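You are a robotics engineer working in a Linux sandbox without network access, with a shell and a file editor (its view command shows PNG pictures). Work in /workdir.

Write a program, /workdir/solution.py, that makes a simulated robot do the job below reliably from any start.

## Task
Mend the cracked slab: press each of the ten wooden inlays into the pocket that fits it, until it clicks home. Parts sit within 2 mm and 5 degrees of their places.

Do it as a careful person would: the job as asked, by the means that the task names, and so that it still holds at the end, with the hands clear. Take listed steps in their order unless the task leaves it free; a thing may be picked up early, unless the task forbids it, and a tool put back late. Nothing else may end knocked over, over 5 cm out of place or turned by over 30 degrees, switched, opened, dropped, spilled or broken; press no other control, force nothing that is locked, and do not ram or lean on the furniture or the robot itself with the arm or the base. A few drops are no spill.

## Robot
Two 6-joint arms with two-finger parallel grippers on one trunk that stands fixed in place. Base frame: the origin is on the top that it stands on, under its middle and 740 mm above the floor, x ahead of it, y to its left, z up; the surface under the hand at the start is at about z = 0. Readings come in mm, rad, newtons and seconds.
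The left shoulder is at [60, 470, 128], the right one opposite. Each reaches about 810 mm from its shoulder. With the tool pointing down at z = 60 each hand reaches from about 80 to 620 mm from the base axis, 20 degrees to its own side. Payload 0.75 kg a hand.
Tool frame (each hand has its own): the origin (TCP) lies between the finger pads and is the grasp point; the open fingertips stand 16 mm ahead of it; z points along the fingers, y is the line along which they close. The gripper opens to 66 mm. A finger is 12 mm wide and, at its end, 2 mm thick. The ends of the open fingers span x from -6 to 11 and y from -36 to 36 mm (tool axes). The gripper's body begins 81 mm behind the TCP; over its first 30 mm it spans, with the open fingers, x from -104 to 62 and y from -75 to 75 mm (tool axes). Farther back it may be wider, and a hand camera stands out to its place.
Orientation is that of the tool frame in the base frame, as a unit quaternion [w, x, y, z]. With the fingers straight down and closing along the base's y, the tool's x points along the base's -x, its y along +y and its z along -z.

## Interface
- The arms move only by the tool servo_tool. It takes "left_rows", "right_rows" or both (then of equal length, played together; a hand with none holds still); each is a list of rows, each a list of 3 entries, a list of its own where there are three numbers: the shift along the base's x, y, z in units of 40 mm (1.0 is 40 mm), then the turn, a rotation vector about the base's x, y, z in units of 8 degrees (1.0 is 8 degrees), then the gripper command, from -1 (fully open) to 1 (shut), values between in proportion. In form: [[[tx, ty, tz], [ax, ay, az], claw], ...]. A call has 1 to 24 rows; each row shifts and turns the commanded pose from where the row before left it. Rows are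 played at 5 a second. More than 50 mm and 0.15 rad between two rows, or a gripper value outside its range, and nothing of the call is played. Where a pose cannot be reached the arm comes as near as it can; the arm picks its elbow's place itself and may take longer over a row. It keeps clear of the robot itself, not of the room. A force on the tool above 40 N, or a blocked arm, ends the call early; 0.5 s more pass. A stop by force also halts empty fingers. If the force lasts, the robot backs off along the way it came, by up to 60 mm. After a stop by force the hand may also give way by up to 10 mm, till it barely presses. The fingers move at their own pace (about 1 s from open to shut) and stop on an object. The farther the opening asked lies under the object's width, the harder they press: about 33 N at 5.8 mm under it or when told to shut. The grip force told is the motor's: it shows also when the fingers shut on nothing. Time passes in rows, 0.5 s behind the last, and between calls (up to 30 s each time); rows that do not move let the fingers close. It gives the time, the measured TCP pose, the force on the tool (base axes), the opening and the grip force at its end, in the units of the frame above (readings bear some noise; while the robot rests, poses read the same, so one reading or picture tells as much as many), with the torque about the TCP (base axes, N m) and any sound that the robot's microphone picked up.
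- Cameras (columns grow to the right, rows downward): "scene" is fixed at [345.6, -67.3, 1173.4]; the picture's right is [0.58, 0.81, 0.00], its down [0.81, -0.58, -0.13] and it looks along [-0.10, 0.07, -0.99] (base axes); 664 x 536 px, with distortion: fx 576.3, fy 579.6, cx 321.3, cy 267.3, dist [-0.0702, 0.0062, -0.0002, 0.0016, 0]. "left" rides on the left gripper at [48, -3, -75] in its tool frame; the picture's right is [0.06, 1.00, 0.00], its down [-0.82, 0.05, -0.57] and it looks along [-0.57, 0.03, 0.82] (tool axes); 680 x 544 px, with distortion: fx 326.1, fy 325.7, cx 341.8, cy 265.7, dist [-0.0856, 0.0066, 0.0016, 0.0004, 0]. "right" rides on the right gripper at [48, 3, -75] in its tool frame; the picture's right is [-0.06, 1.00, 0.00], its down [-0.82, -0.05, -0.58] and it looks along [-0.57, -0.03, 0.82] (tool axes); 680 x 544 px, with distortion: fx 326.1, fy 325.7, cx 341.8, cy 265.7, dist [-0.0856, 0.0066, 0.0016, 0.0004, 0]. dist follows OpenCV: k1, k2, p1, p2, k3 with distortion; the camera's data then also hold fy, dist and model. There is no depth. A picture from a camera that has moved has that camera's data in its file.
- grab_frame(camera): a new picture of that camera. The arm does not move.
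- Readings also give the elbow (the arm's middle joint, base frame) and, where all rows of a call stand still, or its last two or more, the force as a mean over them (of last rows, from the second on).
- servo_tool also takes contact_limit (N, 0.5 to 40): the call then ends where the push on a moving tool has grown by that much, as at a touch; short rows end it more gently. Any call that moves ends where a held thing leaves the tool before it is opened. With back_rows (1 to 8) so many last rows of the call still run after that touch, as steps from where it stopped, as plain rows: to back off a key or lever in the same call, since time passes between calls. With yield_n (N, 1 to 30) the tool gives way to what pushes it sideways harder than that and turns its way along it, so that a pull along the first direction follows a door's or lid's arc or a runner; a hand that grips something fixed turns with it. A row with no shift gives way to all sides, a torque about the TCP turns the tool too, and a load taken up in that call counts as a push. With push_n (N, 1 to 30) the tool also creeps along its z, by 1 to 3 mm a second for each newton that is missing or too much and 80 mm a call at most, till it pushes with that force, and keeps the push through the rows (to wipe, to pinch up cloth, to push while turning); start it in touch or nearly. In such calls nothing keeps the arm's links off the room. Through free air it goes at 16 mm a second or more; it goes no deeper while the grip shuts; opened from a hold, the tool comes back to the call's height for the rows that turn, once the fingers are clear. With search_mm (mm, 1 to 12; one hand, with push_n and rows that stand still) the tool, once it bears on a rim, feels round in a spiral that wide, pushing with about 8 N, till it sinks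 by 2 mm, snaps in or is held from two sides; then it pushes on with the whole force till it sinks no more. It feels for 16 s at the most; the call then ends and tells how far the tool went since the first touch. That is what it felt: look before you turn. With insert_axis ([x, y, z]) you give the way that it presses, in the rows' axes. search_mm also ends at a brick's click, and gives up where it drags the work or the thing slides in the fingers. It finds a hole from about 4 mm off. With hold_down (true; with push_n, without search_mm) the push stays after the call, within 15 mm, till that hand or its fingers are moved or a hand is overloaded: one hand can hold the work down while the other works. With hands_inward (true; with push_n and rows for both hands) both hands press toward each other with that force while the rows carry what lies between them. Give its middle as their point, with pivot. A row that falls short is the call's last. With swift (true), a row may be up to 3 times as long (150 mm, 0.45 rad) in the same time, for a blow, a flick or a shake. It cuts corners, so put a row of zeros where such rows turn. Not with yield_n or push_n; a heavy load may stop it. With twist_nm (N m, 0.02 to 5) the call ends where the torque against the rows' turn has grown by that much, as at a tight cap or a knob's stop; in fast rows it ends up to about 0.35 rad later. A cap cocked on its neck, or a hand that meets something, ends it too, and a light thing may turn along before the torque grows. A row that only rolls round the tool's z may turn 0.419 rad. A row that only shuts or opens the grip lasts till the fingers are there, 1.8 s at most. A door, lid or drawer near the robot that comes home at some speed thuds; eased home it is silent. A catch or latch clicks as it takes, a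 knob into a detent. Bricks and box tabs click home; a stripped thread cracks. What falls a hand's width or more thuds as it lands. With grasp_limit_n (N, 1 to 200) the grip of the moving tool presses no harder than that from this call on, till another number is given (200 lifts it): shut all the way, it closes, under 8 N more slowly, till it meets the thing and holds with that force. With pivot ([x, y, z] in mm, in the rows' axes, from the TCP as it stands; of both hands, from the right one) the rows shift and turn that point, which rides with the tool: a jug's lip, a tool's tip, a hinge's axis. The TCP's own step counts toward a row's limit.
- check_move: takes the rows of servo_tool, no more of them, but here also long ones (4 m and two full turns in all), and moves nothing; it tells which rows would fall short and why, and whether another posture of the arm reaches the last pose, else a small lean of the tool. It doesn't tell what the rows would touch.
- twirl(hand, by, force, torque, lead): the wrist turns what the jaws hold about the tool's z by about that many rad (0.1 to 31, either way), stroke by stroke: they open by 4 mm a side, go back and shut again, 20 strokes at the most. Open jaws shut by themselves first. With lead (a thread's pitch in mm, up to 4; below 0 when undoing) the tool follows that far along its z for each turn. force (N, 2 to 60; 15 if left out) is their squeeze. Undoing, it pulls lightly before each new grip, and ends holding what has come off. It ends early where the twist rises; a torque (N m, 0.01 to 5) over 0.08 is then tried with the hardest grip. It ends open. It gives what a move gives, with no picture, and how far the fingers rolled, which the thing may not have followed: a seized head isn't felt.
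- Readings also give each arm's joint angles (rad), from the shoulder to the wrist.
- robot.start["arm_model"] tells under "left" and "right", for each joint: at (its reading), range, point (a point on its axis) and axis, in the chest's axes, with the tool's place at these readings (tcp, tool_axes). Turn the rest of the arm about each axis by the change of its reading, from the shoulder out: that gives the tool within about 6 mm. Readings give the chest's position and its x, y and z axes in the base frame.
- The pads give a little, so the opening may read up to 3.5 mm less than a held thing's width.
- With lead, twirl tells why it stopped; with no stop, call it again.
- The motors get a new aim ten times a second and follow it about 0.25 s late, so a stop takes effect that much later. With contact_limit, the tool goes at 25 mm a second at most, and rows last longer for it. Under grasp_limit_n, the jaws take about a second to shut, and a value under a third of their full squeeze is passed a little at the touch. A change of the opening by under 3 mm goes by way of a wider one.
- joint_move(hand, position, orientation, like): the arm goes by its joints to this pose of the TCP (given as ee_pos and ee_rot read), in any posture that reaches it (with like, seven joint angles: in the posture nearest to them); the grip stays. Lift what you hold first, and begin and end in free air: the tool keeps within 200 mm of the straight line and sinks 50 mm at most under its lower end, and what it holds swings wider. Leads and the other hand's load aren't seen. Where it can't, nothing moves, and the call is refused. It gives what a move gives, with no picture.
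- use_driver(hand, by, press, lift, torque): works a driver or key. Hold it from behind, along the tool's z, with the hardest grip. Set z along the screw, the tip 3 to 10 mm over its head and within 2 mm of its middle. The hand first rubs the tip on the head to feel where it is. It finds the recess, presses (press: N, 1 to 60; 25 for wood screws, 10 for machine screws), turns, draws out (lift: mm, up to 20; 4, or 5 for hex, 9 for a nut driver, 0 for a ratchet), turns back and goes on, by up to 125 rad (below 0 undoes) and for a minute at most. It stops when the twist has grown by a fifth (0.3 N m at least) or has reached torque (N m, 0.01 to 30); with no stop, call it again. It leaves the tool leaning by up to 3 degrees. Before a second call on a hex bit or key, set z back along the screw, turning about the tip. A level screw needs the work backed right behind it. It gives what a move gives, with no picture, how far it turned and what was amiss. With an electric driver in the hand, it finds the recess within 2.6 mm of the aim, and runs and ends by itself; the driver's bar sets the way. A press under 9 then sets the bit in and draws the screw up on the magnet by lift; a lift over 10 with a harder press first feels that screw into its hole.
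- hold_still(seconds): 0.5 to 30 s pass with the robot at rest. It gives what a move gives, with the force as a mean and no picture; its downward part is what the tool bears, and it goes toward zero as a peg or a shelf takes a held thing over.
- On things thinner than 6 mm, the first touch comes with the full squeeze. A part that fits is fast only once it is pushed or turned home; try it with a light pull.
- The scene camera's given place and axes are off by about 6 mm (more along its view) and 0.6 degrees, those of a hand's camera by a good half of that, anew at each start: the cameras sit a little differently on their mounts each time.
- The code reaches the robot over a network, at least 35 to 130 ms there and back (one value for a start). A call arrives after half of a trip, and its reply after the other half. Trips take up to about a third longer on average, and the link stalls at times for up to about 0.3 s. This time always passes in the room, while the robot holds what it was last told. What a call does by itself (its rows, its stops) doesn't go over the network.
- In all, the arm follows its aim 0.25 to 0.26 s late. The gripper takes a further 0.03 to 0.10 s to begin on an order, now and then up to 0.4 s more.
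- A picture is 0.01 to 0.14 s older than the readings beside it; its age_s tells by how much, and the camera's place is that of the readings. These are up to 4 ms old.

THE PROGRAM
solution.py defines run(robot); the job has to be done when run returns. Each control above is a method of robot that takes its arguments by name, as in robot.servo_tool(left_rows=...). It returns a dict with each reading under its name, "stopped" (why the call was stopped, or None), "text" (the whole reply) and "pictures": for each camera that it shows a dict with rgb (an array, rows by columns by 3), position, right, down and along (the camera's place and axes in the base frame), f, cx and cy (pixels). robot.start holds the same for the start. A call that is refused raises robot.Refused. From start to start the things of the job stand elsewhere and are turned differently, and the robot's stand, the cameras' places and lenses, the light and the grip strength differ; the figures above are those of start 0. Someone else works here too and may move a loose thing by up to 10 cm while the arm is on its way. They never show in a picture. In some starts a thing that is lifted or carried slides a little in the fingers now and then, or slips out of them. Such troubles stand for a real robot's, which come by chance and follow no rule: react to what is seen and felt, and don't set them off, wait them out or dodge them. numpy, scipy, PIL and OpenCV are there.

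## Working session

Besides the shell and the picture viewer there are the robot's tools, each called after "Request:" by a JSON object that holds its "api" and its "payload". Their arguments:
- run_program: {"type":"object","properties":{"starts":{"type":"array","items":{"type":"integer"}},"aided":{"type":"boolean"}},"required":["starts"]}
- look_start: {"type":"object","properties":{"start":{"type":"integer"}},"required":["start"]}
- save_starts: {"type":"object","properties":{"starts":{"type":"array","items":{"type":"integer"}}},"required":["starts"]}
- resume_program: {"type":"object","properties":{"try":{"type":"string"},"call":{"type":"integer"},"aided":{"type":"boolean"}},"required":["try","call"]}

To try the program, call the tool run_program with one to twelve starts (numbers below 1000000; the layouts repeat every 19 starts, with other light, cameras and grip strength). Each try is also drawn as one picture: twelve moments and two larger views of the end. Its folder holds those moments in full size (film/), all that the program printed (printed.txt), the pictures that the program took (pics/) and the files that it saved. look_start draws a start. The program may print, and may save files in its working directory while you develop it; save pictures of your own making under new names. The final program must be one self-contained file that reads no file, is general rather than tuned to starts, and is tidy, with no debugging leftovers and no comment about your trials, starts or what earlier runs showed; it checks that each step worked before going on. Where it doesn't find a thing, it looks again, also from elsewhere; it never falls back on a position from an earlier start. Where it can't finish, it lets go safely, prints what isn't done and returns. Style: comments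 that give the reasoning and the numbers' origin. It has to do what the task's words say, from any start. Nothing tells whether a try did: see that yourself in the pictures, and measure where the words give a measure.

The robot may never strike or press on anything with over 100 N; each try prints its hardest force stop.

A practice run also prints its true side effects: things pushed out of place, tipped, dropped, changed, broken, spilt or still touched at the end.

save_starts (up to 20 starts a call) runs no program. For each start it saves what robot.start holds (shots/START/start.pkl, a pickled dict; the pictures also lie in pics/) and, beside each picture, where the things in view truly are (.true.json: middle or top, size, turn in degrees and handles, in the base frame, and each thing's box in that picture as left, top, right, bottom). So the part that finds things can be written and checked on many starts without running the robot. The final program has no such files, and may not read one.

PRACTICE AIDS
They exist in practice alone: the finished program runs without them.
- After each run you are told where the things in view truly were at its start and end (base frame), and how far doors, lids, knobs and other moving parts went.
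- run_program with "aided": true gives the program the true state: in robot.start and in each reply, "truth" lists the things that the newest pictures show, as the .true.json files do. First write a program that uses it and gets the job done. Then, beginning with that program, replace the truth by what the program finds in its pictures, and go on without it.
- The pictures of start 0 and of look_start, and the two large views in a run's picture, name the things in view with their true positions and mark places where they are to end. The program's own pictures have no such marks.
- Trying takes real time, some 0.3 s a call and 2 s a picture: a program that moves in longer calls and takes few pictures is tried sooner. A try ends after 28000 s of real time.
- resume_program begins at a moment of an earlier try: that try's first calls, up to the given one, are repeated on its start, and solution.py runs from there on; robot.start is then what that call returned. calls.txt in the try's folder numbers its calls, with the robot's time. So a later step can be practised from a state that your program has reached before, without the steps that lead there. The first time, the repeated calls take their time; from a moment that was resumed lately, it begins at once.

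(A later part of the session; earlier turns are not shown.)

```bash
cd /workdir && sed -n 1,290p job.py
```

```text
from plan import *

# ---------------------------------------------------------------------------
# The job
# ---------------------------------------------------------------------------
# Misses of the tool that may remain (x, y, z in mm, then the turns). An inlay's
# chamfer and its play let it in from 1.3 mm off.
GRASP_TOLERANCE = np.r_[1.6, 1.6, 1.0, 1.5 * DEG, 1.5 * DEG, 2.5 * DEG]
PRESS_TOLERANCE = np.r_[1.2, 1.2, 3.0, 3 * DEG, 3 * DEG, 6 * DEG]
IN_VIEW = np.array([-50, 0, 85.0])    # in the middle of a hand's picture, 190 mm from its camera
U = np.r_[1, 1, 1, DEG, DEG, DEG]  # dev


class Job:
    def __init__(self, robot):
        self.robot = robot
        self.arms = [Arm(robot, side) for side in ("left", "right")]
        self.room = Room(self.arms)
        self.scene_camera = None
        self.parked = []
        self.attempt = None    # the tool's pose in the step at hand
        self.presses = Counter()

    # -- getting about

    @property
    def busy(self):
        return next((arm for arm in self.arms if arm not in self.parked), None)

    def travel(self, arm, goal, grip=None):
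        for other in self.arms:
            if other is not arm:
                self.park(other)
        if arm in self.parked:
            self.parked.remove(arm)
        arm.follow(plan_way(self.room, arm, arm.within_reach(goal)), grip, 25 if arm.held else 35)

    def park(self, arm):
        """High in front of its shoulder an arm hides least of the table; what it holds stays low."""
        if arm not in self.parked:
            goal = pose((*arm.shoulder[:2] + (230, 0), self.room.cruise + 40 if arm.held else 260)) @ DOWN
            arm.follow(plan_way(self.room, arm, goal), speed=25 if arm.held else 44)
            self.parked.append(arm)

    # -- the whole table

    def scene_view(self):
        return View(self.robot.grab_frame(camera="scene")["pictures"]["scene"])

    def take_bearings(self, view):
        """From here on all places are reckoned from the slab as this scene picture shows it."""
        room = self.room
        fit = locate_slab(view, room.filled)
        room.slab = level(view.told @ fit.T, SLAB_TOP)
        self.scene_camera = view.camera = room.slab @ inv(fit.T)
        room.borders = np.percentile(view.ground(0)[view.colours[0]], (0.3, 99.7), axis=0)
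        say('bearings %.2f' % fit.share, six(room.slab) / U, room.borders.ravel())

    def find_slab(self, view):
        """Take the slab's place from a scene picture."""
        room = self.room
        view.camera = self.scene_camera
        fit = fit_slab(view, room.slab, room.filled, spread(3, (0.1, 0.1, 1)), reach=4)
        if fit.share < 0.6:
            fit = best_fit([fit, locate_slab(view, room.filled)])
        say('  scene slab %.2f' % fit.share, gap(view.camera @ fit.T, room.slab) / U)
        if fit.share < 0.35:
            raise Trouble("the slab is not to be seen")
        # From over a metre away its distance is the least sure; it lies on the table.
        seen = view.camera @ fit.T
        sight = seen[:3, 3] - view.camera[:3, 3]
        room.slab = level(shifted(seen, sight * (SLAB_TOP - seen[2, 3]) / sight[2]), SLAB_TOP)

    def survey(self):
        for arm in self.arms:
            self.park(arm)
        view, room = self.scene_view(), self.room
        self.find_slab(view)
        room.borders = np.percentile(view.ground(0)[view.colours[0]], (0.3, 99.7), axis=0)
        room.note(view, find_pieces(view, room.slab, room.borders, room.missing or KINDS), 14)
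        say('survey', [(p.kind.name[0] + p.kind.name[-2:], *p.middle[:2].round().astype(int).tolist()) for p in room.loose])
        return view

    # -- the readings' error

    def sight(self, arm, view):
        """Learn the tool's true pose from a picture of the slab."""
        slab = self.room.slab
        prior = inv(view.camera) @ slab
        # Unmeasured, the camera is up to 9 degrees and 30 mm off; one sighting halves that.
        across, roll, depth = (16, 9, 12) if not arm.sightings else (8, 6, 6) if len(arm.sightings) < 3 else (4, 0, 0)
        distance = (SLAB_TOP - view.camera[2, 3]) / view.camera[2, 2]
        swings = np.array([pose(np.array([b, -a, 0]) * distance / 2, (a / 2, b / 2, 0))
                           for a, b in itertools.product(steps(across, 1.3) * DEG, repeat=2)])
        guesses = swings[:, None] @ poses_round(z=steps(depth, 12), yaw=steps(roll, 3)) @ prior
        fit = fit_slab(view, slab, self.room.filled, spread(15, 4), guesses.reshape(-1, 4, 4), 16)
        say('  sight', arm.side, '%.2f %d' % (fit.share, fit.count), gap(slab @ inv(fit.T), view.camera) / U)
        if fit.share > 0.7 and fit.count > 250:
            arm.learn(view.sighting, slab @ inv(fit.T) @ inv(arm.mount))

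    def calibrate(self, arm):
        """Look at the slab's nearer half with the hand turned and leant in different ways."""
        arm.sightings, arm.error = [], np.zeros(18)
        slab = self.room.slab
        end = np.sign(slab[:2, 1] @ (arm.shoulder - slab[:3, 3])[:2])
        # Along the slab (mm); the hand's turn, lean and roll (degrees); the camera's distance (mm).
        looks = [(110, 0, 0, 0, 250), (130, -80, 0, 0, 210), (150, 0, 15, 15, 200), (90, 100, -10, 0, 200),
                 (140, 30, 0, 0, 280), (160, -40, 0, -10, 240), (120, 60, 10, 0, 230)]
        for along, yaw, lean, roll, distance in looks:
            if len(arm.sightings) < 4:
                tool = pose(turn=(0, 0, arm.sign * yaw * DEG)) @ pose(turn=(arm.sign * roll * DEG, lean * DEG, 0)) @ DOWN
                tool = shifted(tool, apply(slab, (0, end * along, 0)) - apply(tool @ arm.mount, (0, 0, distance)))
                if arm.joints_for(arm.within_reach(tool)) is not None:
                    self.travel(arm, tool)
                    self.sight(arm, arm.look())
        if len(arm.sightings) < 3:
            raise Trouble(f"the {arm.side} camera does not find the slab")

    def prepare(self):
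        if self.room.slab is not None:    # a second try, with the arms out of the camera's way
            for arm in self.arms:
                self.park(arm)
        self.take_bearings(self.scene_view())
        slab = self.room.slab
        for arm in self.arms:
            self.calibrate(arm)
        self.survey()
        # The measures hold only if the slab has lain still meanwhile.
        if np.linalg.norm(gap(self.room.slab, slab) * (1, 1, 0, 0, 0, SLAB_HALF_LENGTH)) > 3:
            raise Trouble("the slab has moved")

    # -- looking closely

    def refit(self, view, piece, reach):
        """Measure an inlay anew, within so many mm of where it was seen."""
        room, kind = self.room, piece.kind
        fit = fit_loose(view, kind, piece.T, reach, 1 if piece.square else 4, room.relief)
        say('  refit %.2f %d' % (fit.share, fit.count), gap(view.camera @ fit.T @ MIDDLE, piece.T @ MIDDLE) / U)
        record(self, 'refit', self.busy, view, kind=kind, T=piece.T, fit=fit, filled=room.filled)
        if fit.share < 0.6:
            room.lose(piece)
            raise Trouble(f"the {kind.name} is not where it was")
        piece.T = squared(kind, view.camera @ fit.T) if piece.square else view.camera @ fit.T

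    def identify_plain(self, view, seen):
        """Settle the kind and pose of an inlay that seems to lie flat on the table; None if it doesn't."""
        alike = [kind for kind in self.room.missing if kind.round == seen.kind.round]
        for kind in sorted(alike, key=lambda kind: abs(kind.length - seen.kind.length))[:3]:
            fit = fit_loose(view, kind, seen.T, 12, 1, self.room.relief)
            piece = Piece(kind, squared(kind, view.camera @ fit.T))
            say('  examine', kind.name, '%.2f %d' % (fit.share, fit.count), gap(view.camera @ fit.T, seen.T) / U)
            # An inlay of another size may fit as well, but then seems to lie above or below the table.
            if fit.share > 0.7 and abs(piece.T[2, 3]) < 7:
                return piece
        return None

    def identify_fallen(self, view, patch):
        """Find which of the inlays not accounted for shows at a patch of points, and how it lies; None if none does."""
        room = self.room
        slab = inv(view.camera) @ room.slab
        explained = view.blocked | view.lines(edges_on_slab(inv(slab)[:3, 3], room.filled), slab)
        for piece in room.loose:
            if piece.sharp:
                explained |= SHAPES[piece.kind].cover(view, inv(view.camera) @ piece.T, 3)
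        fits = []
        for kind in [*room.fallen, *(kind for kind in room.unknown if kind not in room.fallen)]:
            fit = find_fallen(view, kind, patch, room.relief, explained)
            say('  identify', kind.name, *(('%.2f %d' % (fit.share, fit.count), six(view.camera @ fit.T @ MIDDLE) / U) if fit else ()))
            if fit and fit.share > 0.7:
                fits.append((fit, kind))
                if fit.share > 0.8 or kind in room.fallen:
                    break
        record(self, 'identify', self.busy, view, patch=patch, xy=patch.mean(0), fits=fits, loose=room.loose, filled=room.filled, fallen=dict(room.fallen))
        if not fits:
            return None
        fit, kind = max(fits, key=lambda pair: pair[0].merit)
        piece = Piece(kind, view.camera @ fit.T @ (FLIP if (view.camera @ fit.T)[2, 2] < 0 else np.eye(4)))
        return Piece(kind, squared(kind, piece.T)) if piece.square else piece

    def identify_started(self, arm, view, patch):
        """Whether a patch of points is an inlay that has come to stand in its own pocket."""
        room = self.room
        for kind in room.unknown:
            if np.linalg.norm(patch.mean(0)[:2] - (room.slab @ seat(kind))[:2, 3]) < kind.length / 2:
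                home = self.fit_pocket(arm, view, kind) @ seat(kind)
                fit = fit_in_pocket(view, kind, home)
                say('  in pocket?', kind.name, '%.2f %d' % (fit.share, fit.count), six(inv(home) @ view.camera @ fit.T) / U)
                if fit.share > 0.8 and well_in(home, view.camera @ fit.T):
                    room.fallen.pop(kind, None)
                    room.started.append(kind)
                    return True
        return False

    def examine(self, view, piece):
        """Look closely at an inlay: is it still there, and of the kind that it seemed? None if not."""
        room = self.room
        if not piece.plain:
            self.refit(view, piece, 8)
            return piece
        room.note(view, [p for p in find_pieces(view, room.slab, room.borders, room.missing) if p.sharp], 0)
        seen = min(room.loose, key=lambda p: np.linalg.norm(p.middle - piece.middle), default=None)
        if seen is None or np.linalg.norm(seen.middle - piece.middle) > 25:
            return None
        room.loose.remove(seen)
        seen = self.identify_plain(view, seen) or self.identify_fallen(view, seen.middle[None])
        return seen and room.add(seen)

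    def hunt(self):
        """Look for a lost inlay: where the scene shows wood, then over the slab, then over the table."""
        room = self.room
        room.sought = True
        spots = [patch.mean(0)[:2] for patch in find_strays(self.survey(), room.slab, room.inlays)[:3]]
        spots += [piece.middle[:2] for piece in room.loose if not piece.sharp]
        spots.sort(key=lambda xy: min((np.linalg.norm(xy - at[:2]) for at in room.fallen.values()), default=0))
        spots += [apply(room.slab, (0, y, 0))[:2] for y in (-160, 0, 160)]
        spots += [np.array([x, y]) for x in (110, 300, 490) for y in (-540, -340, -120, 120, 340, 540)
                  if room.clearance(np.array([x, y, 0.0]), []) > 0]
        for spot in spots:
            say('hunt', spot)
            arm, tool = plan_touch(room, (*spot, SLAB_TOP), IN_VIEW)
            if tool is None:
                continue
            self.travel(arm, tool, OPEN)
            view = arm.look()
            room.shunned.append(tool)    # another time, look from another side
            # A fallen inlay's outline may pass for that of another kind lying flat.
            found = find_pieces(view, room.slab, room.borders, room.missing)
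            room.note(view, [Piece(p.kind, p.T, False) for p in found if np.linalg.norm(p.middle[:2] - spot) < 130], 14)
            for piece in [piece for piece in room.loose if not piece.sharp or piece.kind in room.fallen]:
                if np.linalg.norm(piece.middle[:2] - spot) < 80:
                    self.examine(view, piece)
            for patch in find_strays(view, room.slab, room.inlays)[:3]:
                near = np.linalg.norm(patch.mean(0)[:2] - spot) < 130
                if room.lost and near and not self.identify_started(arm, view, patch):
                    piece = self.identify_fallen(view, patch)
                    if piece:
                        room.add(piece)
            if not room.lost:
                return
        raise Trouble("an inlay is nowhere to be seen")

    # -- picking up

    def choose(self, pieces):
        """The cheapest grasp; changing arms takes a little longer."""
        grasps = []
        for plan in (plan_grasp, plan_pinch):
            grasps += filter(None, (plan(self.room, arm, piece) for piece in pieces for arm in self.arms))
            if any(grasp.cost < RELAY for grasp in grasps):
                break
        return min(grasps, key=lambda grasp: grasp.cost + 1.5 * (grasp.arm is not self.busy), default=None)

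    def pick(self, grasp):
        arm, room = grasp.arm, self.room
        self.attempt = grasp.piece.T @ grasp.tool
        self.travel(arm, backed(self.attempt, 70), OPEN)
        piece = self.examine(arm.look(), grasp.piece)
        if piece is None:
            raise Trouble("the inlay is not where it was")
        grasp = self.choose([piece])
        if grasp is None or grasp.arm is not arm:
            return
        kind, self.attempt = piece.kind, piece.T @ grasp.tool
        usual = piece.plain and grasp.at_waist
        above = backed(self.attempt, 19 if usual else 32)
        grip = min(max(grasp.opening, kind.width + 16), OPEN)
        if np.linalg.norm(gap(above, arm.tool)[3:]) > 20 * DEG:
            self.travel(arm, above, grip)
        else:
            arm.go(arm.within_reach(above), grip)
        self.refit(arm.look(), piece, 4)
        tool = room.above_ground(piece.T @ grasp.tool, grasp.opening)
        arm.go(tool, grasp.opening, speed=8)
        arm.settle(tool, GRASP_TOLERANCE, 5)
        if np.abs(gap(tool, arm.tool)[:3]).max() > 3.5:
            raise Trouble(f"the fingers don't get round the {kind.name}")
        arm.stay(1, grip=0)
        say('  shut', arm.opening, grasp.width)
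        # The pads give by up to 3.5 mm, and in a waist their edges bear a little to its sides.
        if not -4 < arm.opening - grasp.width < 9:
            room.lose(piece)
            raise Trouble(f"the fingers missed the {kind.name}")
        room.loose.remove(piece)
        arm.held, arm.clicked = Piece(kind, inv(tool) @ piece.T @ grasp.tool @ grasp.held), False
        arm.go(arm.within_reach(shifted(arm.tool, (0, 0, 22))), speed=10)
        arm.held.sharp = usual and self.fit_held(arm, arm.look(), GREENER, slide=5, swing=0 if kind.round else 6)

    def fit_held(self, arm, view, mix, slide, swing=0):
        """Measure the inlay in the fingers, where it may have slid (mm) and swung (degrees) by so much.
```

```bash
cd /workdir && sed -n 290,570p job.py
```

```text
        A small swing looks much like a slide, above all on a round one.
        Against the slab's grain and pockets the old measure stands unless a new one fits
        clearly better. The answer is False if the inlay isn't made out within these limits.
        """
        kind, prior = arm.held.kind, inv(arm.mount) @ arm.held.T
        fingers = [walls_of(apply(inv(arm.mount), solid)) for solid in finger_solids(arm.opening)]
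        pads = inv(arm.held.T) @ pose(TIP - EZ * GRIP_DEPTH / 2)
        moves = poses_round(x=steps(slide, 1.5), z=steps(slide, 1.5), pitch=steps(swing, 3))
        guesses = prior @ pads @ moves @ inv(pads)

        def hidden(points):    # it shows in front of the fingers too, so their mask won't do
            return hides(fingers, points, np.zeros(3), 1.2) | behind_slab(view, self.room.relief, points)

        def fitted(mm, degrees, guesses, reach):
            cov = carried(pads) @ spread(mm, degrees) @ carried(pads).T
            # From so near, the chamfer is two lines, and tells a tilt to 4 degrees at best.
            return fit_inlay(view, kind, prior, cov, guesses, mix, reach, hidden, 0 * view.blocked, swing > 10)

        pitch = np.clip(swing / 3, 0.3, 3)
        if mix == GREENER:
            fit = fitted((2, 0.7, 2), (1, pitch, 2), guesses, 6)
        else:
            fit = fitted(0.05, 0.1, None, 1.5)
            say('  still %.2f %d' % (fit.share, fit.count))
            if fit.share < 0.85:
                slid = fitted((2, 0.2, 2), (0.3, pitch, 0.3), guesses, 4)
                fit = slid if slid.share > 0.82 and slid.count > 1.15 * fit.count else fit
        record(self, 'held', arm, view, kind=kind, prior=prior, mix=mix, slide=slide, swing=swing, over_table=mix == GREENER, fit=fit, filled=self.room.filled)
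        say('  held %.2f %d' % (fit.share, fit.count), six(inv(prior) @ fit.T) / U)
        if fit.share < 0.68 or np.linalg.norm((fit.T @ pads - prior @ pads)[:3, 3]) > slide:
            return False
        arm.held.T = arm.mount @ fit.T
        return True

    # -- setting down and pressing in

    def let_go(self, arm):
        arm.held = None
        arm.stay(1, grip=min(arm.opening + RELEASE, OPEN))
        arm.withdraw(backed(arm.tool, 32))

    def set_down(self, arm):
        room, held = self.room, arm.held
        place = plan_set_down(room, arm, held.kind, held.T)
        if place is None:
            raise Trouble(f"no room to set the {held.kind.name} down")
        planned = place @ inv(held.T)
        self.travel(arm, shifted(planned, (0, 0, 18)))
        self.fit_held(arm, arm.look(), GREENER, slide=9, swing=36)
        tool = place @ inv(held.T)
        if np.linalg.norm(gap(tool, planned)[3:]) > 10 * DEG:
            raise Trouble(f"the {held.kind.name} has swung in the fingers")
        arm.go(shifted(tool, (0, 0, 2)), speed=4)
        arm.push(4, 3)
        say('  set down', six(place) / U, gap(arm.tool, tool) / U, arm.force)
        room.relays[held.kind] += 1
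        room.add(Piece(held.kind, lowered(held.kind, squared(held.kind, arm.tool @ held.T), room.relief)))
        self.let_go(arm)

    def fit_pocket(self, arm, view, kind):
        """The slab's pose as this camera sees it, near one pocket."""
        room, pocket = self.room, pose((*kind.pocket, 0))
        if arm.held:
            view.blocked = view.blocked | SHAPES[kind].cover(view, inv(arm.mount) @ arm.held.T, 4)
        nearby = poses_round(steps(9, 1.5), steps(9, 1.5), yaw=(-2, 0, 2))
        guesses = inv(view.camera) @ room.slab @ pocket @ nearby @ inv(pocket)
        fit = fit_slab(view, room.slab, room.filled, spread(3, 1), guesses)
        say('  slab %.2f %d' % (fit.share, fit.count), gap(view.camera @ fit.T @ pocket, room.slab @ pocket) / U)
        if fit.share < 0.5:
            raise Trouble("the slab is not where it was")
        room.slab = level(view.camera @ fit.T, SLAB_TOP)
        return view.camera @ fit.T

    def insert(self, arm, place):
        """Bring the held inlay over its pocket by sight, lower it and press it in."""
        kind = arm.held.kind
        slab = self.room.slab
        # Its ends, too, should be within 0.5 mm.
        yaw = 3 * DEG if kind.round else 0.5 / (kind.length / 2)
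        tolerance = np.r_[0.7, 0.7, 1.5, DEG, DEG, yaw]

        def tool_at(height):
            return slab @ pose((0, 0, height)) @ place @ inv(arm.held.T)

        def offset():
            return six(inv(slab @ place) @ arm.tool @ arm.held.T)

        def engaged():
            # On the rim the soft arm may read as much as 3 mm deep.
            return arm.clicked or offset()[2] < -5

        def measure():
            view = arm.look()
            if not (self.fit_held(arm, view, ANY_CHANGE, slide=2) and well_held(arm.held)):
                raise Trouble(f"the {kind.name} has slid in the fingers")
            return self.fit_pocket(arm, view, kind)

        self.attempt = tool_at(0)
        self.travel(arm, tool_at(24))
        slab = measure()
        for approach in range(5):
            arm.go(tool_at(4), speed=8)
            slab = measure()
            arm.settle(arm.swung_up(tool_at(0), 3), tolerance, 6)
            say('  hover', offset() / U)
            arm.dip(7)
            say('  down', offset() / U, arm.force)
            # Pushed or dragged on the rim it may swing in the fingers, a round one above all.
            # So it feels its way only after clean approaches have failed.
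            wary = approach < 3
            if not (wary and np.linalg.norm(offset()[:2]) > 1.5 and offset()[2] > -3):
                arm.push(3, 6)
                if not engaged() and not (wary and kind.round):
                    arm.push(2, 12, search_mm=4)
                    say('  searched', offset() / U)
            if not engaged():
                arm.withdraw(tool_at(10))
                continue
            arm.press((12, 12, 20))
            if arm.clicked or not kind.round:    # without a click, it is judged once let go
                return
            # A round one may have swung in the fingers instead of sinking, and would then roll away.
            seen = self.fit_held(arm, arm.look(), ANY_CHANGE, slide=8, swing=24)
            if (seen or kind in self.room.upset) and offset()[2] < -7 and np.linalg.norm(offset()[3:5]) < 5 * DEG:
                return
            say('  no click', offset() / U)
            break
        raise Trouble(f"the {kind.name} does not go into its pocket")

    def seat(self, arm, place):
        kind = arm.held.kind
        self.insert(arm, place)
        self.room.started.append(kind)
        self.count_click(arm, kind)
        self.let_go(arm)

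    def count_click(self, arm, kind):
        if arm.clicked:
            self.room.started.remove(kind)
            self.room.seated.append(kind)

    def press_home(self, kind):
        """Press with the shut fingertips on an inlay that stands in its pocket but has not clicked."""
        room = self.room
        arm, tool = plan_touch(room, apply(room.slab @ seat(kind), (0, 0, INLAY_HEIGHT)), TIP)
        if tool is None:
            raise Trouble(f"the {kind.name} is out of reach")
        self.attempt = tool
        self.travel(arm, backed(tool, 40), OPEN)
        view = arm.look()
        home = self.fit_pocket(arm, view, kind) @ seat(kind)
        fit = fit_in_pocket(view, kind, home)
        seen = view.camera @ fit.T
        off = six(inv(home) @ seen)
        say('press home', kind.name, '%.2f %d' % (fit.share, fit.count), off / U)
        record(self, 'proud', arm, view, kind=kind, home=home, fit=fit, filled=room.filled)
        if fit.share > 0.5 and well_in(home, seen) and self.presses[kind] < 3:
            # The middle first; then its ends in turn, beginning with the higher one.
            along = (0, -1, 1)[self.presses[kind]] * np.sign(off[4]) * (kind.length - kind.width) / 3
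            self.presses[kind] += 1
            tool = shifted(tool, apply(seen, (along, 0, INLAY_HEIGHT)) - apply(tool, TIP))
            arm.clicked = False
            arm.go(shifted(tool, (0, 0, 8)), grip=2, speed=8)
            arm.settle(shifted(tool, (0, 0, 7)), PRESS_TOLERANCE, 4)
            arm.go(shifted(tool, (0, 0, -3)), speed=3)
            arm.press((12, 20, 30))
            self.count_click(arm, kind)
            arm.withdraw(shifted(arm.tool, (0, 0, 25)))
            return
        # It has to be put in anew. One that goes down to the floor without a click is upside down.
        room.started.remove(kind)
        self.presses[kind] = 0
        if fit.share <= 0.5:
            room.lose(Piece(kind, home))
        else:
            room.add(Piece(kind, home @ FLIP if off[2] < 2.5 and kind in room.upset else seen))

    def deliver(self, arm):
        room, held = self.room, arm.held
        place, cost = plan_seating(room, arm, held.kind, held.T)
        say('deliver', held.kind.name, '%.1f' % cost, apply(inv(held.T), finger_points(0)[:8])[:, 2].min().round(1))
        if well_held(held) and cost < relay_cost(room, held.kind) and not room.obstructed(held):
            self.seat(arm, place)
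        else:
            self.set_down(arm)

    # -- the main loop

    def step(self):
        room = self.room
        for arm in self.arms:
            if arm.held:
                return self.deliver(arm)
        if room.lost and not (room.sought and (room.loose or room.started)):
            return self.hunt()
        if room.started:
            return self.press_home(room.started[0])
        for piece in room.loose:
            if piece.kind in room.filled:
                piece.kind = min(room.missing, key=lambda kind: abs(kind.length - piece.kind.length))
                piece.sharp = False
        # What lies on the slab comes first, for it is in the way.
        grasp = (self.choose([piece for piece in room.loose if not piece.plain])
                 or self.choose([piece for piece in room.loose if not room.obstructed(piece)]))
        if grasp is None:    # perhaps what was seen is no inlay: find them anew
            room.loose, room.sought = [], False
            raise Trouble("no inlay is within reach")
        say('pick', grasp.piece.kind.name, grasp.arm.side, '%.1f' % grasp.cost, grasp.piece.middle, 'call', self.robot.n)
        self.pick(grasp)

    def recover(self):
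        """After a mishap: free the hands of what they don't hold, and take stock."""
        room = self.room
        for arm in self.arms:
            if arm in self.parked:
                continue
            arm.stay(3)
            if arm.held and arm.clicked:
                room.seated.append(arm.held.kind)
            elif arm.held and arm.empty:
                room.lose(Piece(arm.held.kind, arm.tool @ arm.held.T))
            elif arm.held:    # it will be set down and grasped anew
                arm.held.sharp = False
                arm.withdraw(shifted(arm.tool, (0, 0, 20)))
                continue
            self.let_go(arm)
        self.survey()

    def work(self):
        """Take step after step; a mishap is followed by taking stock, up to a limit."""
        action, mishaps = self.prepare, 0
        if self.room.loose: action = self.step  # dev
        for _ in range(150):
            try:
                checkpoint(self)  # dev
                self.attempt = None
                action()
                action = self.step
            except (Trouble, self.robot.Refused) as trouble:
                print("Trying again:", trouble)
                self.room.shunned += [] if self.attempt is None else [self.attempt]
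                action, mishaps = self.prepare if action == self.prepare else self.recover, mishaps + 1
            self.heed_pops()
            if len(self.room.seated) == len(KINDS) or mishaps > 20:
                return

    def heed_pops(self):
        """The inlay that was nearest to the hand when a catch popped has to be pressed again."""
        room = self.room
        for arm in self.arms:
            while arm.popped_at:
                place = np.r_[arm.popped_at.pop()[:2], SLAB_TOP]
                nearest = min(room.inlays, key=lambda piece: piece.distance(place), default=None)
                if nearest and nearest.kind in room.seated and nearest.distance(place) < 20:
                    room.seated.remove(nearest.kind)
                    room.started.append(nearest.kind)

    def put_down_here(self, arm):
        for _ in range(3):    # a push goes 80 mm at most
            arm.push(24, 3)
        self.let_go(arm)

    def finish(self):
        for arm in self.arms:
            for action in (self.set_down, self.put_down_here, self.park):
                if arm.held or action == self.park:
                    try:
                        action(arm)
                    except (Trouble, self.robot.Refused) as trouble:
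                        print("While clearing the hands:", trouble)
        left = [kind.name for kind in KINDS if kind not in self.room.seated]
        print("Not done: " + ", ".join(left) if left else "All ten inlays are home.")


def run(robot):
    job = Job(robot)
    job.work()
    job.finish()
```

```bash
cd /workdir && mkdir -p bak4 && cp vis.py arm.py plan.py job.py solution.py bak4/ && cat ed.py && cat to.py && cat clumsy.py && cat clumsy_solution.py dev_solution.py && cat devlog.py && cat build.py && cat ts.py && cat tp.py && grep -n "beyond_slab" *.py | grep -v final | grep -v "^solution"
```

```text
def sub(f,a,b,n=1):
    s=open(f).read(); assert s.count(a)>=1,(f,a); assert n==0 or s.count(a)==n,(f,a,s.count(a)); open(f,'w').write(s.replace(a,b))
def cut(f,a,b,new):
    """replace from a up to (not including) b"""
    s=open(f).read(); assert s.count(a)==1,(f,a,s.count(a)); i=s.index(a); j=s.index(b,i+len(a)) if b else len(s); open(f,'w').write(s[:i]+new+s[j:])
from devlog import *
from job import *
from show import mosaic
import sys
def views(d,ns):
    S=states(d)
    for n,name,kw,r in read_log(d):
        if name=='grab_frame' and n in ns:
            job=pickle.loads(S[max(m for m in S if m<=n)])
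            if kw['camera']=='scene': v=View(r['pictures']['scene']); v.camera=job.scene_camera; arm=None
            else:
                arm=job.arms[kw['camera']=='right']; v=View(r['pictures'][arm.side]); arm.take(L0)
                v.camera=arm.corrected(v.told@inv(arm.nominal_mount),arm.q)@arm.mount
                v.blocked=v.cover([apply(inv(arm.mount), s) for s in finger_solids(arm.opening)], 5)
            yield n,job,arm,v
        elif name in('servo_tool','start'): L0=r
if __name__=='__main__':
    ims=[]
    for n,job,arm,v in views('runs/'+sys.argv[1],[int(a) for a in sys.argv[2:]]):
        room=job.room; im=np.ascontiguousarray(v.rgb[...,::-1].astype('u1'))
        for z,c in ((30,(0,0,255)),(0,(255,0,0))):
            b=beyond_slab((v.ground(z)-room.slab[:2,3])@room.slab[:2,:2])
            cs,_=cv2.findContours(np.uint8(b<0),cv2.RETR_LIST,cv2.CHAIN_APPROX_NONE); cv2.drawContours(im,cs,-1,c,1)
        print(n,[p.mean(0) for p in find_strays(v,room.slab,room.inlays)]); im[v.odd>0]=(255,0,255)
        ims.append(im)
    mosaic(ims,cols=2)
"""practice only: lets go of some inlays on the way, to exercise the recovery"""
import sys; sys.path.insert(0,'/workdir')
from job import *
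import devlog
class Clumsy(Job):
    def deliver(self, arm):
        k=arm.held.kind; rnd=self.rnd; room=self.room
        if k not in self.to_drop or not arm.held.sharp: return super().deliver(arm)
        self.to_drop.remove(k)
        for _ in range(200):
            how=rnd.choice(['slab','edge','table'],p=[.5,.25,.25])
            x={'slab':rnd.uniform(-70,70),'edge':rnd.choice([-1,1])*rnd.uniform(88,108),'table':rnd.uniform(-200,200)}[how]
            p=apply(room.slab,(x,rnd.uniform(-330,330) if how=='table' else rnd.uniform(-200,200),0))
            if how=='table' and room.clearance(np.r_[p[:2],0],[])<20: continue
            lean=rnd.choice([0,1])*rnd.uniform(-1,1,2)*28*DEG
            T=pose((*p[:2],room.cruise+rnd.uniform(0,12)+k.length/2*abs(lean[1])),(0,0,rnd.uniform(-3,3)))@pose(turn=(*lean,0))
            tool=T@inv(arm.held.T); v=np.r_[unit(rnd.normal(size=2))*25,0]
            if all(room.effort(arm,t[None])[0]<3 and arm.joints_for(t) is not None and cheapest(arm,t[None],[0])[1]<1 for t in (shifted(tool,-v),shifted(tool,2*v))): break
        self.travel(arm,shifted(tool,-v))
        held,arm.held=arm.held,None
        arm.go(shifted(tool,2*v),grip=arm.opening+14,speed=25); arm.stay(1,grip=0); arm.held=held
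        say('DROP',k.name,how,p,lean/DEG)
        raise Trouble('dropped on purpose')
def run(robot,n=4):
    job=Clumsy(devlog.Spy(robot)); job.rnd=np.random.default_rng(int(abs(robot.start['left_ee_pos'][0])*1000+abs(robot.start['right_ee_pos'][1])*10))
    job.to_drop=[KINDS[i] for i in job.rnd.choice(10,n,replace=False)]
    job.work(); job.finish()
import sys; sys.path.insert(0,'/workdir')
import clumsy
def run(robot):
    import job, devlog; devlog.to_file(); job.print=devlog.both
    clumsy.run(robot)
import sys; sys.path.insert(0,'/workdir')
import job, devlog
def run(robot):
    devlog.to_file(); job.print=devlog.both
    job.run(devlog.Spy(robot))
import pickle,time,numpy as np,copy,os,sys,zlib
np.set_printoptions(precision=1,suppress=True,linewidth=200)
class Spy:
    """logs every call, appending to log.pkl"""
    def __init__(s,robot,n=0):
        s.r=robot; s.start=robot.start; s.Refused=robot.Refused; s.n=n; s.f=open('log.pkl','wb'); pickle.dump((n,'start',{},robot.start),s.f)
    def __getattr__(s,name):
        f=getattr(s.r,name)
        def call(**kw):
            r=f(**kw); s.n+=1
            pickle.dump((s.n,name,kw,r),s.f); s.f.flush()
            extra=[l for l in r['text'].split('\n') if l.startswith('heard') or 'short' in l or 'reach' in l]
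            if extra or r['stopped']: say('    #%d'%s.n,r.get('clock'),r['stopped'] or '',extra)
            return r
        return call
def read_log(d):
    out=[]
    with open(d+'/log.pkl','rb') as f:
        while True:
            try: out.append(pickle.load(f))
            except EOFError: return out
def draw(v,*things,name=None,zoom=1):
    import cv2
    from vis import apply
    im=cv2.resize(v.rgb[...,::-1].astype('u1'),None,fx=zoom,fy=zoom,interpolation=cv2.INTER_CUBIC)
    for (T,e),c in zip(things,[(0,0,255),(255,255,0),(0,255,0),(255,0,255)]*3):
        px=v.project(apply(T,e.at))
        for p in px[v.shows(px)]: cv2.circle(im,(round((p[0]+.5)*zoom-.5),round((p[1]+.5)*zoom-.5)),0 if zoom<2 else 1,c,-1)
    if name: cv2.imwrite(name,im)
    return im
LOG=None
def say(*a): print(*a,flush=True,file=LOG)
def to_file():
    global LOG
    LOG=open('say.txt','w')
def both(*a): print(*a,flush=True); say(*a)
SAVE=True
def checkpoint(job):
    if not SAVE: return
    r=job.robot; job.robot=None
    for a in job.arms: a.robot=None
    with open('states.pkl','ab') as f: pickle.dump((r.n,pickle.dumps(job)),f)
    attach(job,r)
def attach(job,r):
    job.robot=r
    for a in job.arms: a.robot=r
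def states(d):
    out={}
    with open(d+'/states.pkl','rb') as f:
        while True:
            try: n,b=pickle.load(f); out[n]=b
            except EOFError: return out
def record(job,what,arm,view,**kw):
    with open('records.pkl','ab') as f:
        pickle.dump(dict(n=job.robot.n,what=what,side=arm.side if arm else 'scene',opening=arm and arm.opening,mount=arm and arm.mount,camera=view.camera,slab=job.room.slab,seated=list(job.room.seated),borders=job.room.borders,**kw),f)
def records(d,what=None):
    from vis import View,inv,apply,finger_solids
    pics={n:r['pictures'] for n,name,kw,r in read_log(d) if name=='grab_frame'}
    with open(d+'/records.pkl','rb') as f:
        while True:
            try: r=pickle.load(f)
            except EOFError: return
            if what and r['what'] not in what: continue
            v=View(pics[r['n']][r['side']]); v.camera=r['camera']
            if r['side']!='scene': v.blocked=v.cover([apply(inv(r['mount']),s) for s in finger_solids(r['opening'])],5)
            r['view']=v; yield r
class Replay:
    class Refused(Exception): pass
    def __init__(s,d): s.log=read_log(d); s.start=s.log[0][3]; s.n=s.log[0][0]; s.i=0
    def __getattr__(s,name):
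        def call(**kw):
            s.i+=1; s.n+=1; assert s.log[s.i][1]==name,(s.n,name); return s.log[s.i][3]
        return call
def resume(robot,d,n,at=None):
    """the job as it stood at call n of that try"""
    job=pickle.loads(states('/workdir/runs/'+d)[n]); attach(job,Spy(robot,n)); return job
"""joins the four parts into one file without the development lines"""
import re,ast,sys
out=[]
for f in ('vis','arm','plan','job'):
    for l in open(f+'.py').read().split('\n'):
        if re.match(r'from (vis|arm|plan|devlog) import',l) or l.rstrip().endswith('# dev') or re.match(r'\s*(say|record)\(',l): continue
        out.append(l)
    out.append('')
s=re.sub(r'\n{4,}','\n\n\n','\n'.join(out)).rstrip()+'\n'
ast.parse(s); open('final.py','w').write(s); print(s.count('\n'),'lines; longest',max(map(len,s.split('\n'))))
"""scene + mount perception at saved starts"""
from lay import *
from plan import *
import sys
np.set_printoptions(precision=1,suppress=True,linewidth=200)
for s in map(int,sys.argv[1:]):
    d=pickle.load(open(f'shots/{s}/start.pkl','rb')); v=View(d['pictures']['scene'])
    fit=locate_slab(v,[]); slab=level(v.told@fit.T,SLAB_TOP); v.camera=slab@inv(fit.T)
    borders=np.percentile(v.ground(0)[v.colours[0]],(0.3,99.7),axis=0)
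    P=find_pieces(v,slab,borders,KINDS); T=truth(s); sl=T.pop('slab')
    vis={name(t) for t in json.load(open(f'/workdir/shots/{s}/pics/000_scene.true.json'))['things']}-{'slab'}
    to=pose((*sl['centre'][:2],30),(0,0,(sl['yaw']+90)*DEG))@inv(slab); txt=[]
    for p in P:
        m=apply(to,p.middle); n=min(T,key=lambda n:np.linalg.norm(m[:2]-T[n]['centre'][:2])); e=np.linalg.norm(m[:2]-T[n]['centre'][:2])
        if e>25: txt.append('FALSE %s %s'%(p.kind.name,m))
        else:
            vis.discard(n)
            if n!=p.kind.name or e>6: txt.append('%s as %s %.0f'%(n,p.kind.name,e))
    ms=[]
    for h in('left','right'):
        w=View(d['pictures'][h]); nom=inv(pose_from(d[h+'_ee_pos'],d[h+'_ee_rot']))@w.told; ms.append(find_mount(w,nom,66).share)
    print(s,s%19,'%.2f'%fit.share,np.round(sl['centre'][:2]),sl['yaw'],'mount %.2f %.2f'%tuple(ms),'bright',np.median(v.rgb[v.colours[0]],0),txt,'missed',vis or '')
"""planner alone, with the true places"""
from lay import *
from plan import *
import time,sys
np.set_printoptions(precision=0,suppress=True,linewidth=200)
class R: pass
KN={k.name:k for k in KINDS}
for s in map(int,sys.argv[1:]) if sys.argv[1:] else range(19):
  r=R(); r.start=pickle.load(open(f'shots/{s}/start.pkl','rb')); arms=[Arm(r,h) for h in('left','right')]
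  room=Room(arms); T=truth(s); sl=T.pop('slab')['centre']; room.slab=pose((*sl[:2],30)); room.borders=np.array([[-100,sl[1]-650],[sl[0]+377,sl[1]+650]])
  room.loose=[Piece(KN[n],pose((*t['centre'][:2],0),(0,0,(t['yaw']-90)*DEG))) for n,t in T.items()]
  out=[]; t0=time.time(); worst=99
  def mv(a,goal):
      global worst
      try: k=plan_way(room,a,goal)
      except Trouble: out.append('NOWAY'); k=np.array([a.joints_for(goal)])
      tools=np.array([a.chain.forward(q)[0] for q in k]); worst=min(worst,room.fixed_clearance(placed(tools,BODY)).min())
      a.q=k[-1]; a.read=tools[-1]
  while room.loose and len(out)<25:
    G=[g for g in (plan_grasp(room,a,p) for p in room.loose for a in arms) if g]
    if not any(g.cost<9 for g in G): G+=[g for g in (plan_pinch(room,a,p) for p in room.loose for a in arms) if g]
    if not G: out.append('STUCK %s'%[(p.kind.name,p.middle) for p in room.loose]); break
    g=min(G,key=lambda g:g.cost); a=g.arm; k=g.piece.kind; tool=g.piece.T@g.tool
    mv(a,a.within_reach(backed(tool,70))); mv(a,tool); room.loose.remove(g.piece); a.held=Piece(k,g.held)
    lean=np.degrees(np.arcsin(g.held[0,2])); pl,c=plan_seating(room,a,k,g.held); odd=np.degrees(np.linalg.norm(turn_of(inv(g.tool)@inv(g.held)@inv(g.held)@g.held))) 
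    txt='%s%s%s:%.0f'%(a.side[0].upper(),k.name[0],k.name[-2:],g.cost)+('/l%.0f'%lean if abs(lean)>1 else '')+('/o%.0f'%g.opening if g.opening>k.waist+21 and not k.round else '')
    txt+=("" if g.at_waist else "ODD")+("/roll%.0f"%np.degrees(np.arcsin(g.tool[2,1])) if abs(g.tool[2,1])>.05 else "")
    if g.at_waist and c<relay_cost(room,k) and abs(lean)<21 and apply(inv(g.held),finger_points(0)[:8])[:,2].min()>11.5: room.seated.append(k); mv(a,shifted(room.slab@pl@inv(g.held),(0,0,25)))
    else:
        pl=plan_set_down(room,a,k,g.held)
        if pl is None: out.append(txt+' NOSPOT'); break
        room.loose.append(Piece(k,pl)); txt+='>(%d,%d)'%tuple(pl[:2,3]); mv(a,pl@inv(g.held))
    a.held=None; out.append(txt)
  print(s,len(out),'%.0fs'%(time.time()-t0),'gap%.0f'%worst,' '.join(out))
plan.py:96:        slab = np.maximum(beyond_slab(apply(inv(self.slab), points)), points[..., 2] - top)
plan.py:130:        ground = SLAB_TOP * (beyond_slab(apply(inv(self.slab), tips)) < -3)
to.py:22:            b=beyond_slab((v.ground(z)-room.slab[:2,3])@room.slab[:2,:2])
vis.py:730:def beyond_slab(xy):
vis.py:741:    heights = np.where(beyond_slab(grid) < 0, SLAB_TOP, 0)
vis.py:780:        outside = beyond_slab(apply(pose(turn=(0, 0, -yaw)), grid)).reshape(len(ticks), -1)
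vis.py:857:        hidden |= beyond_slab((view.ground(z) - slab[:2, 3]) @ slab[:2, :2]) < 5
vis.py:884:    beyond = [beyond_slab((view.ground(z) - slab[:2, 3]) @ slab[:2, :2]) for z in (0, SLAB_TOP / 2, SLAB_TOP)]
```

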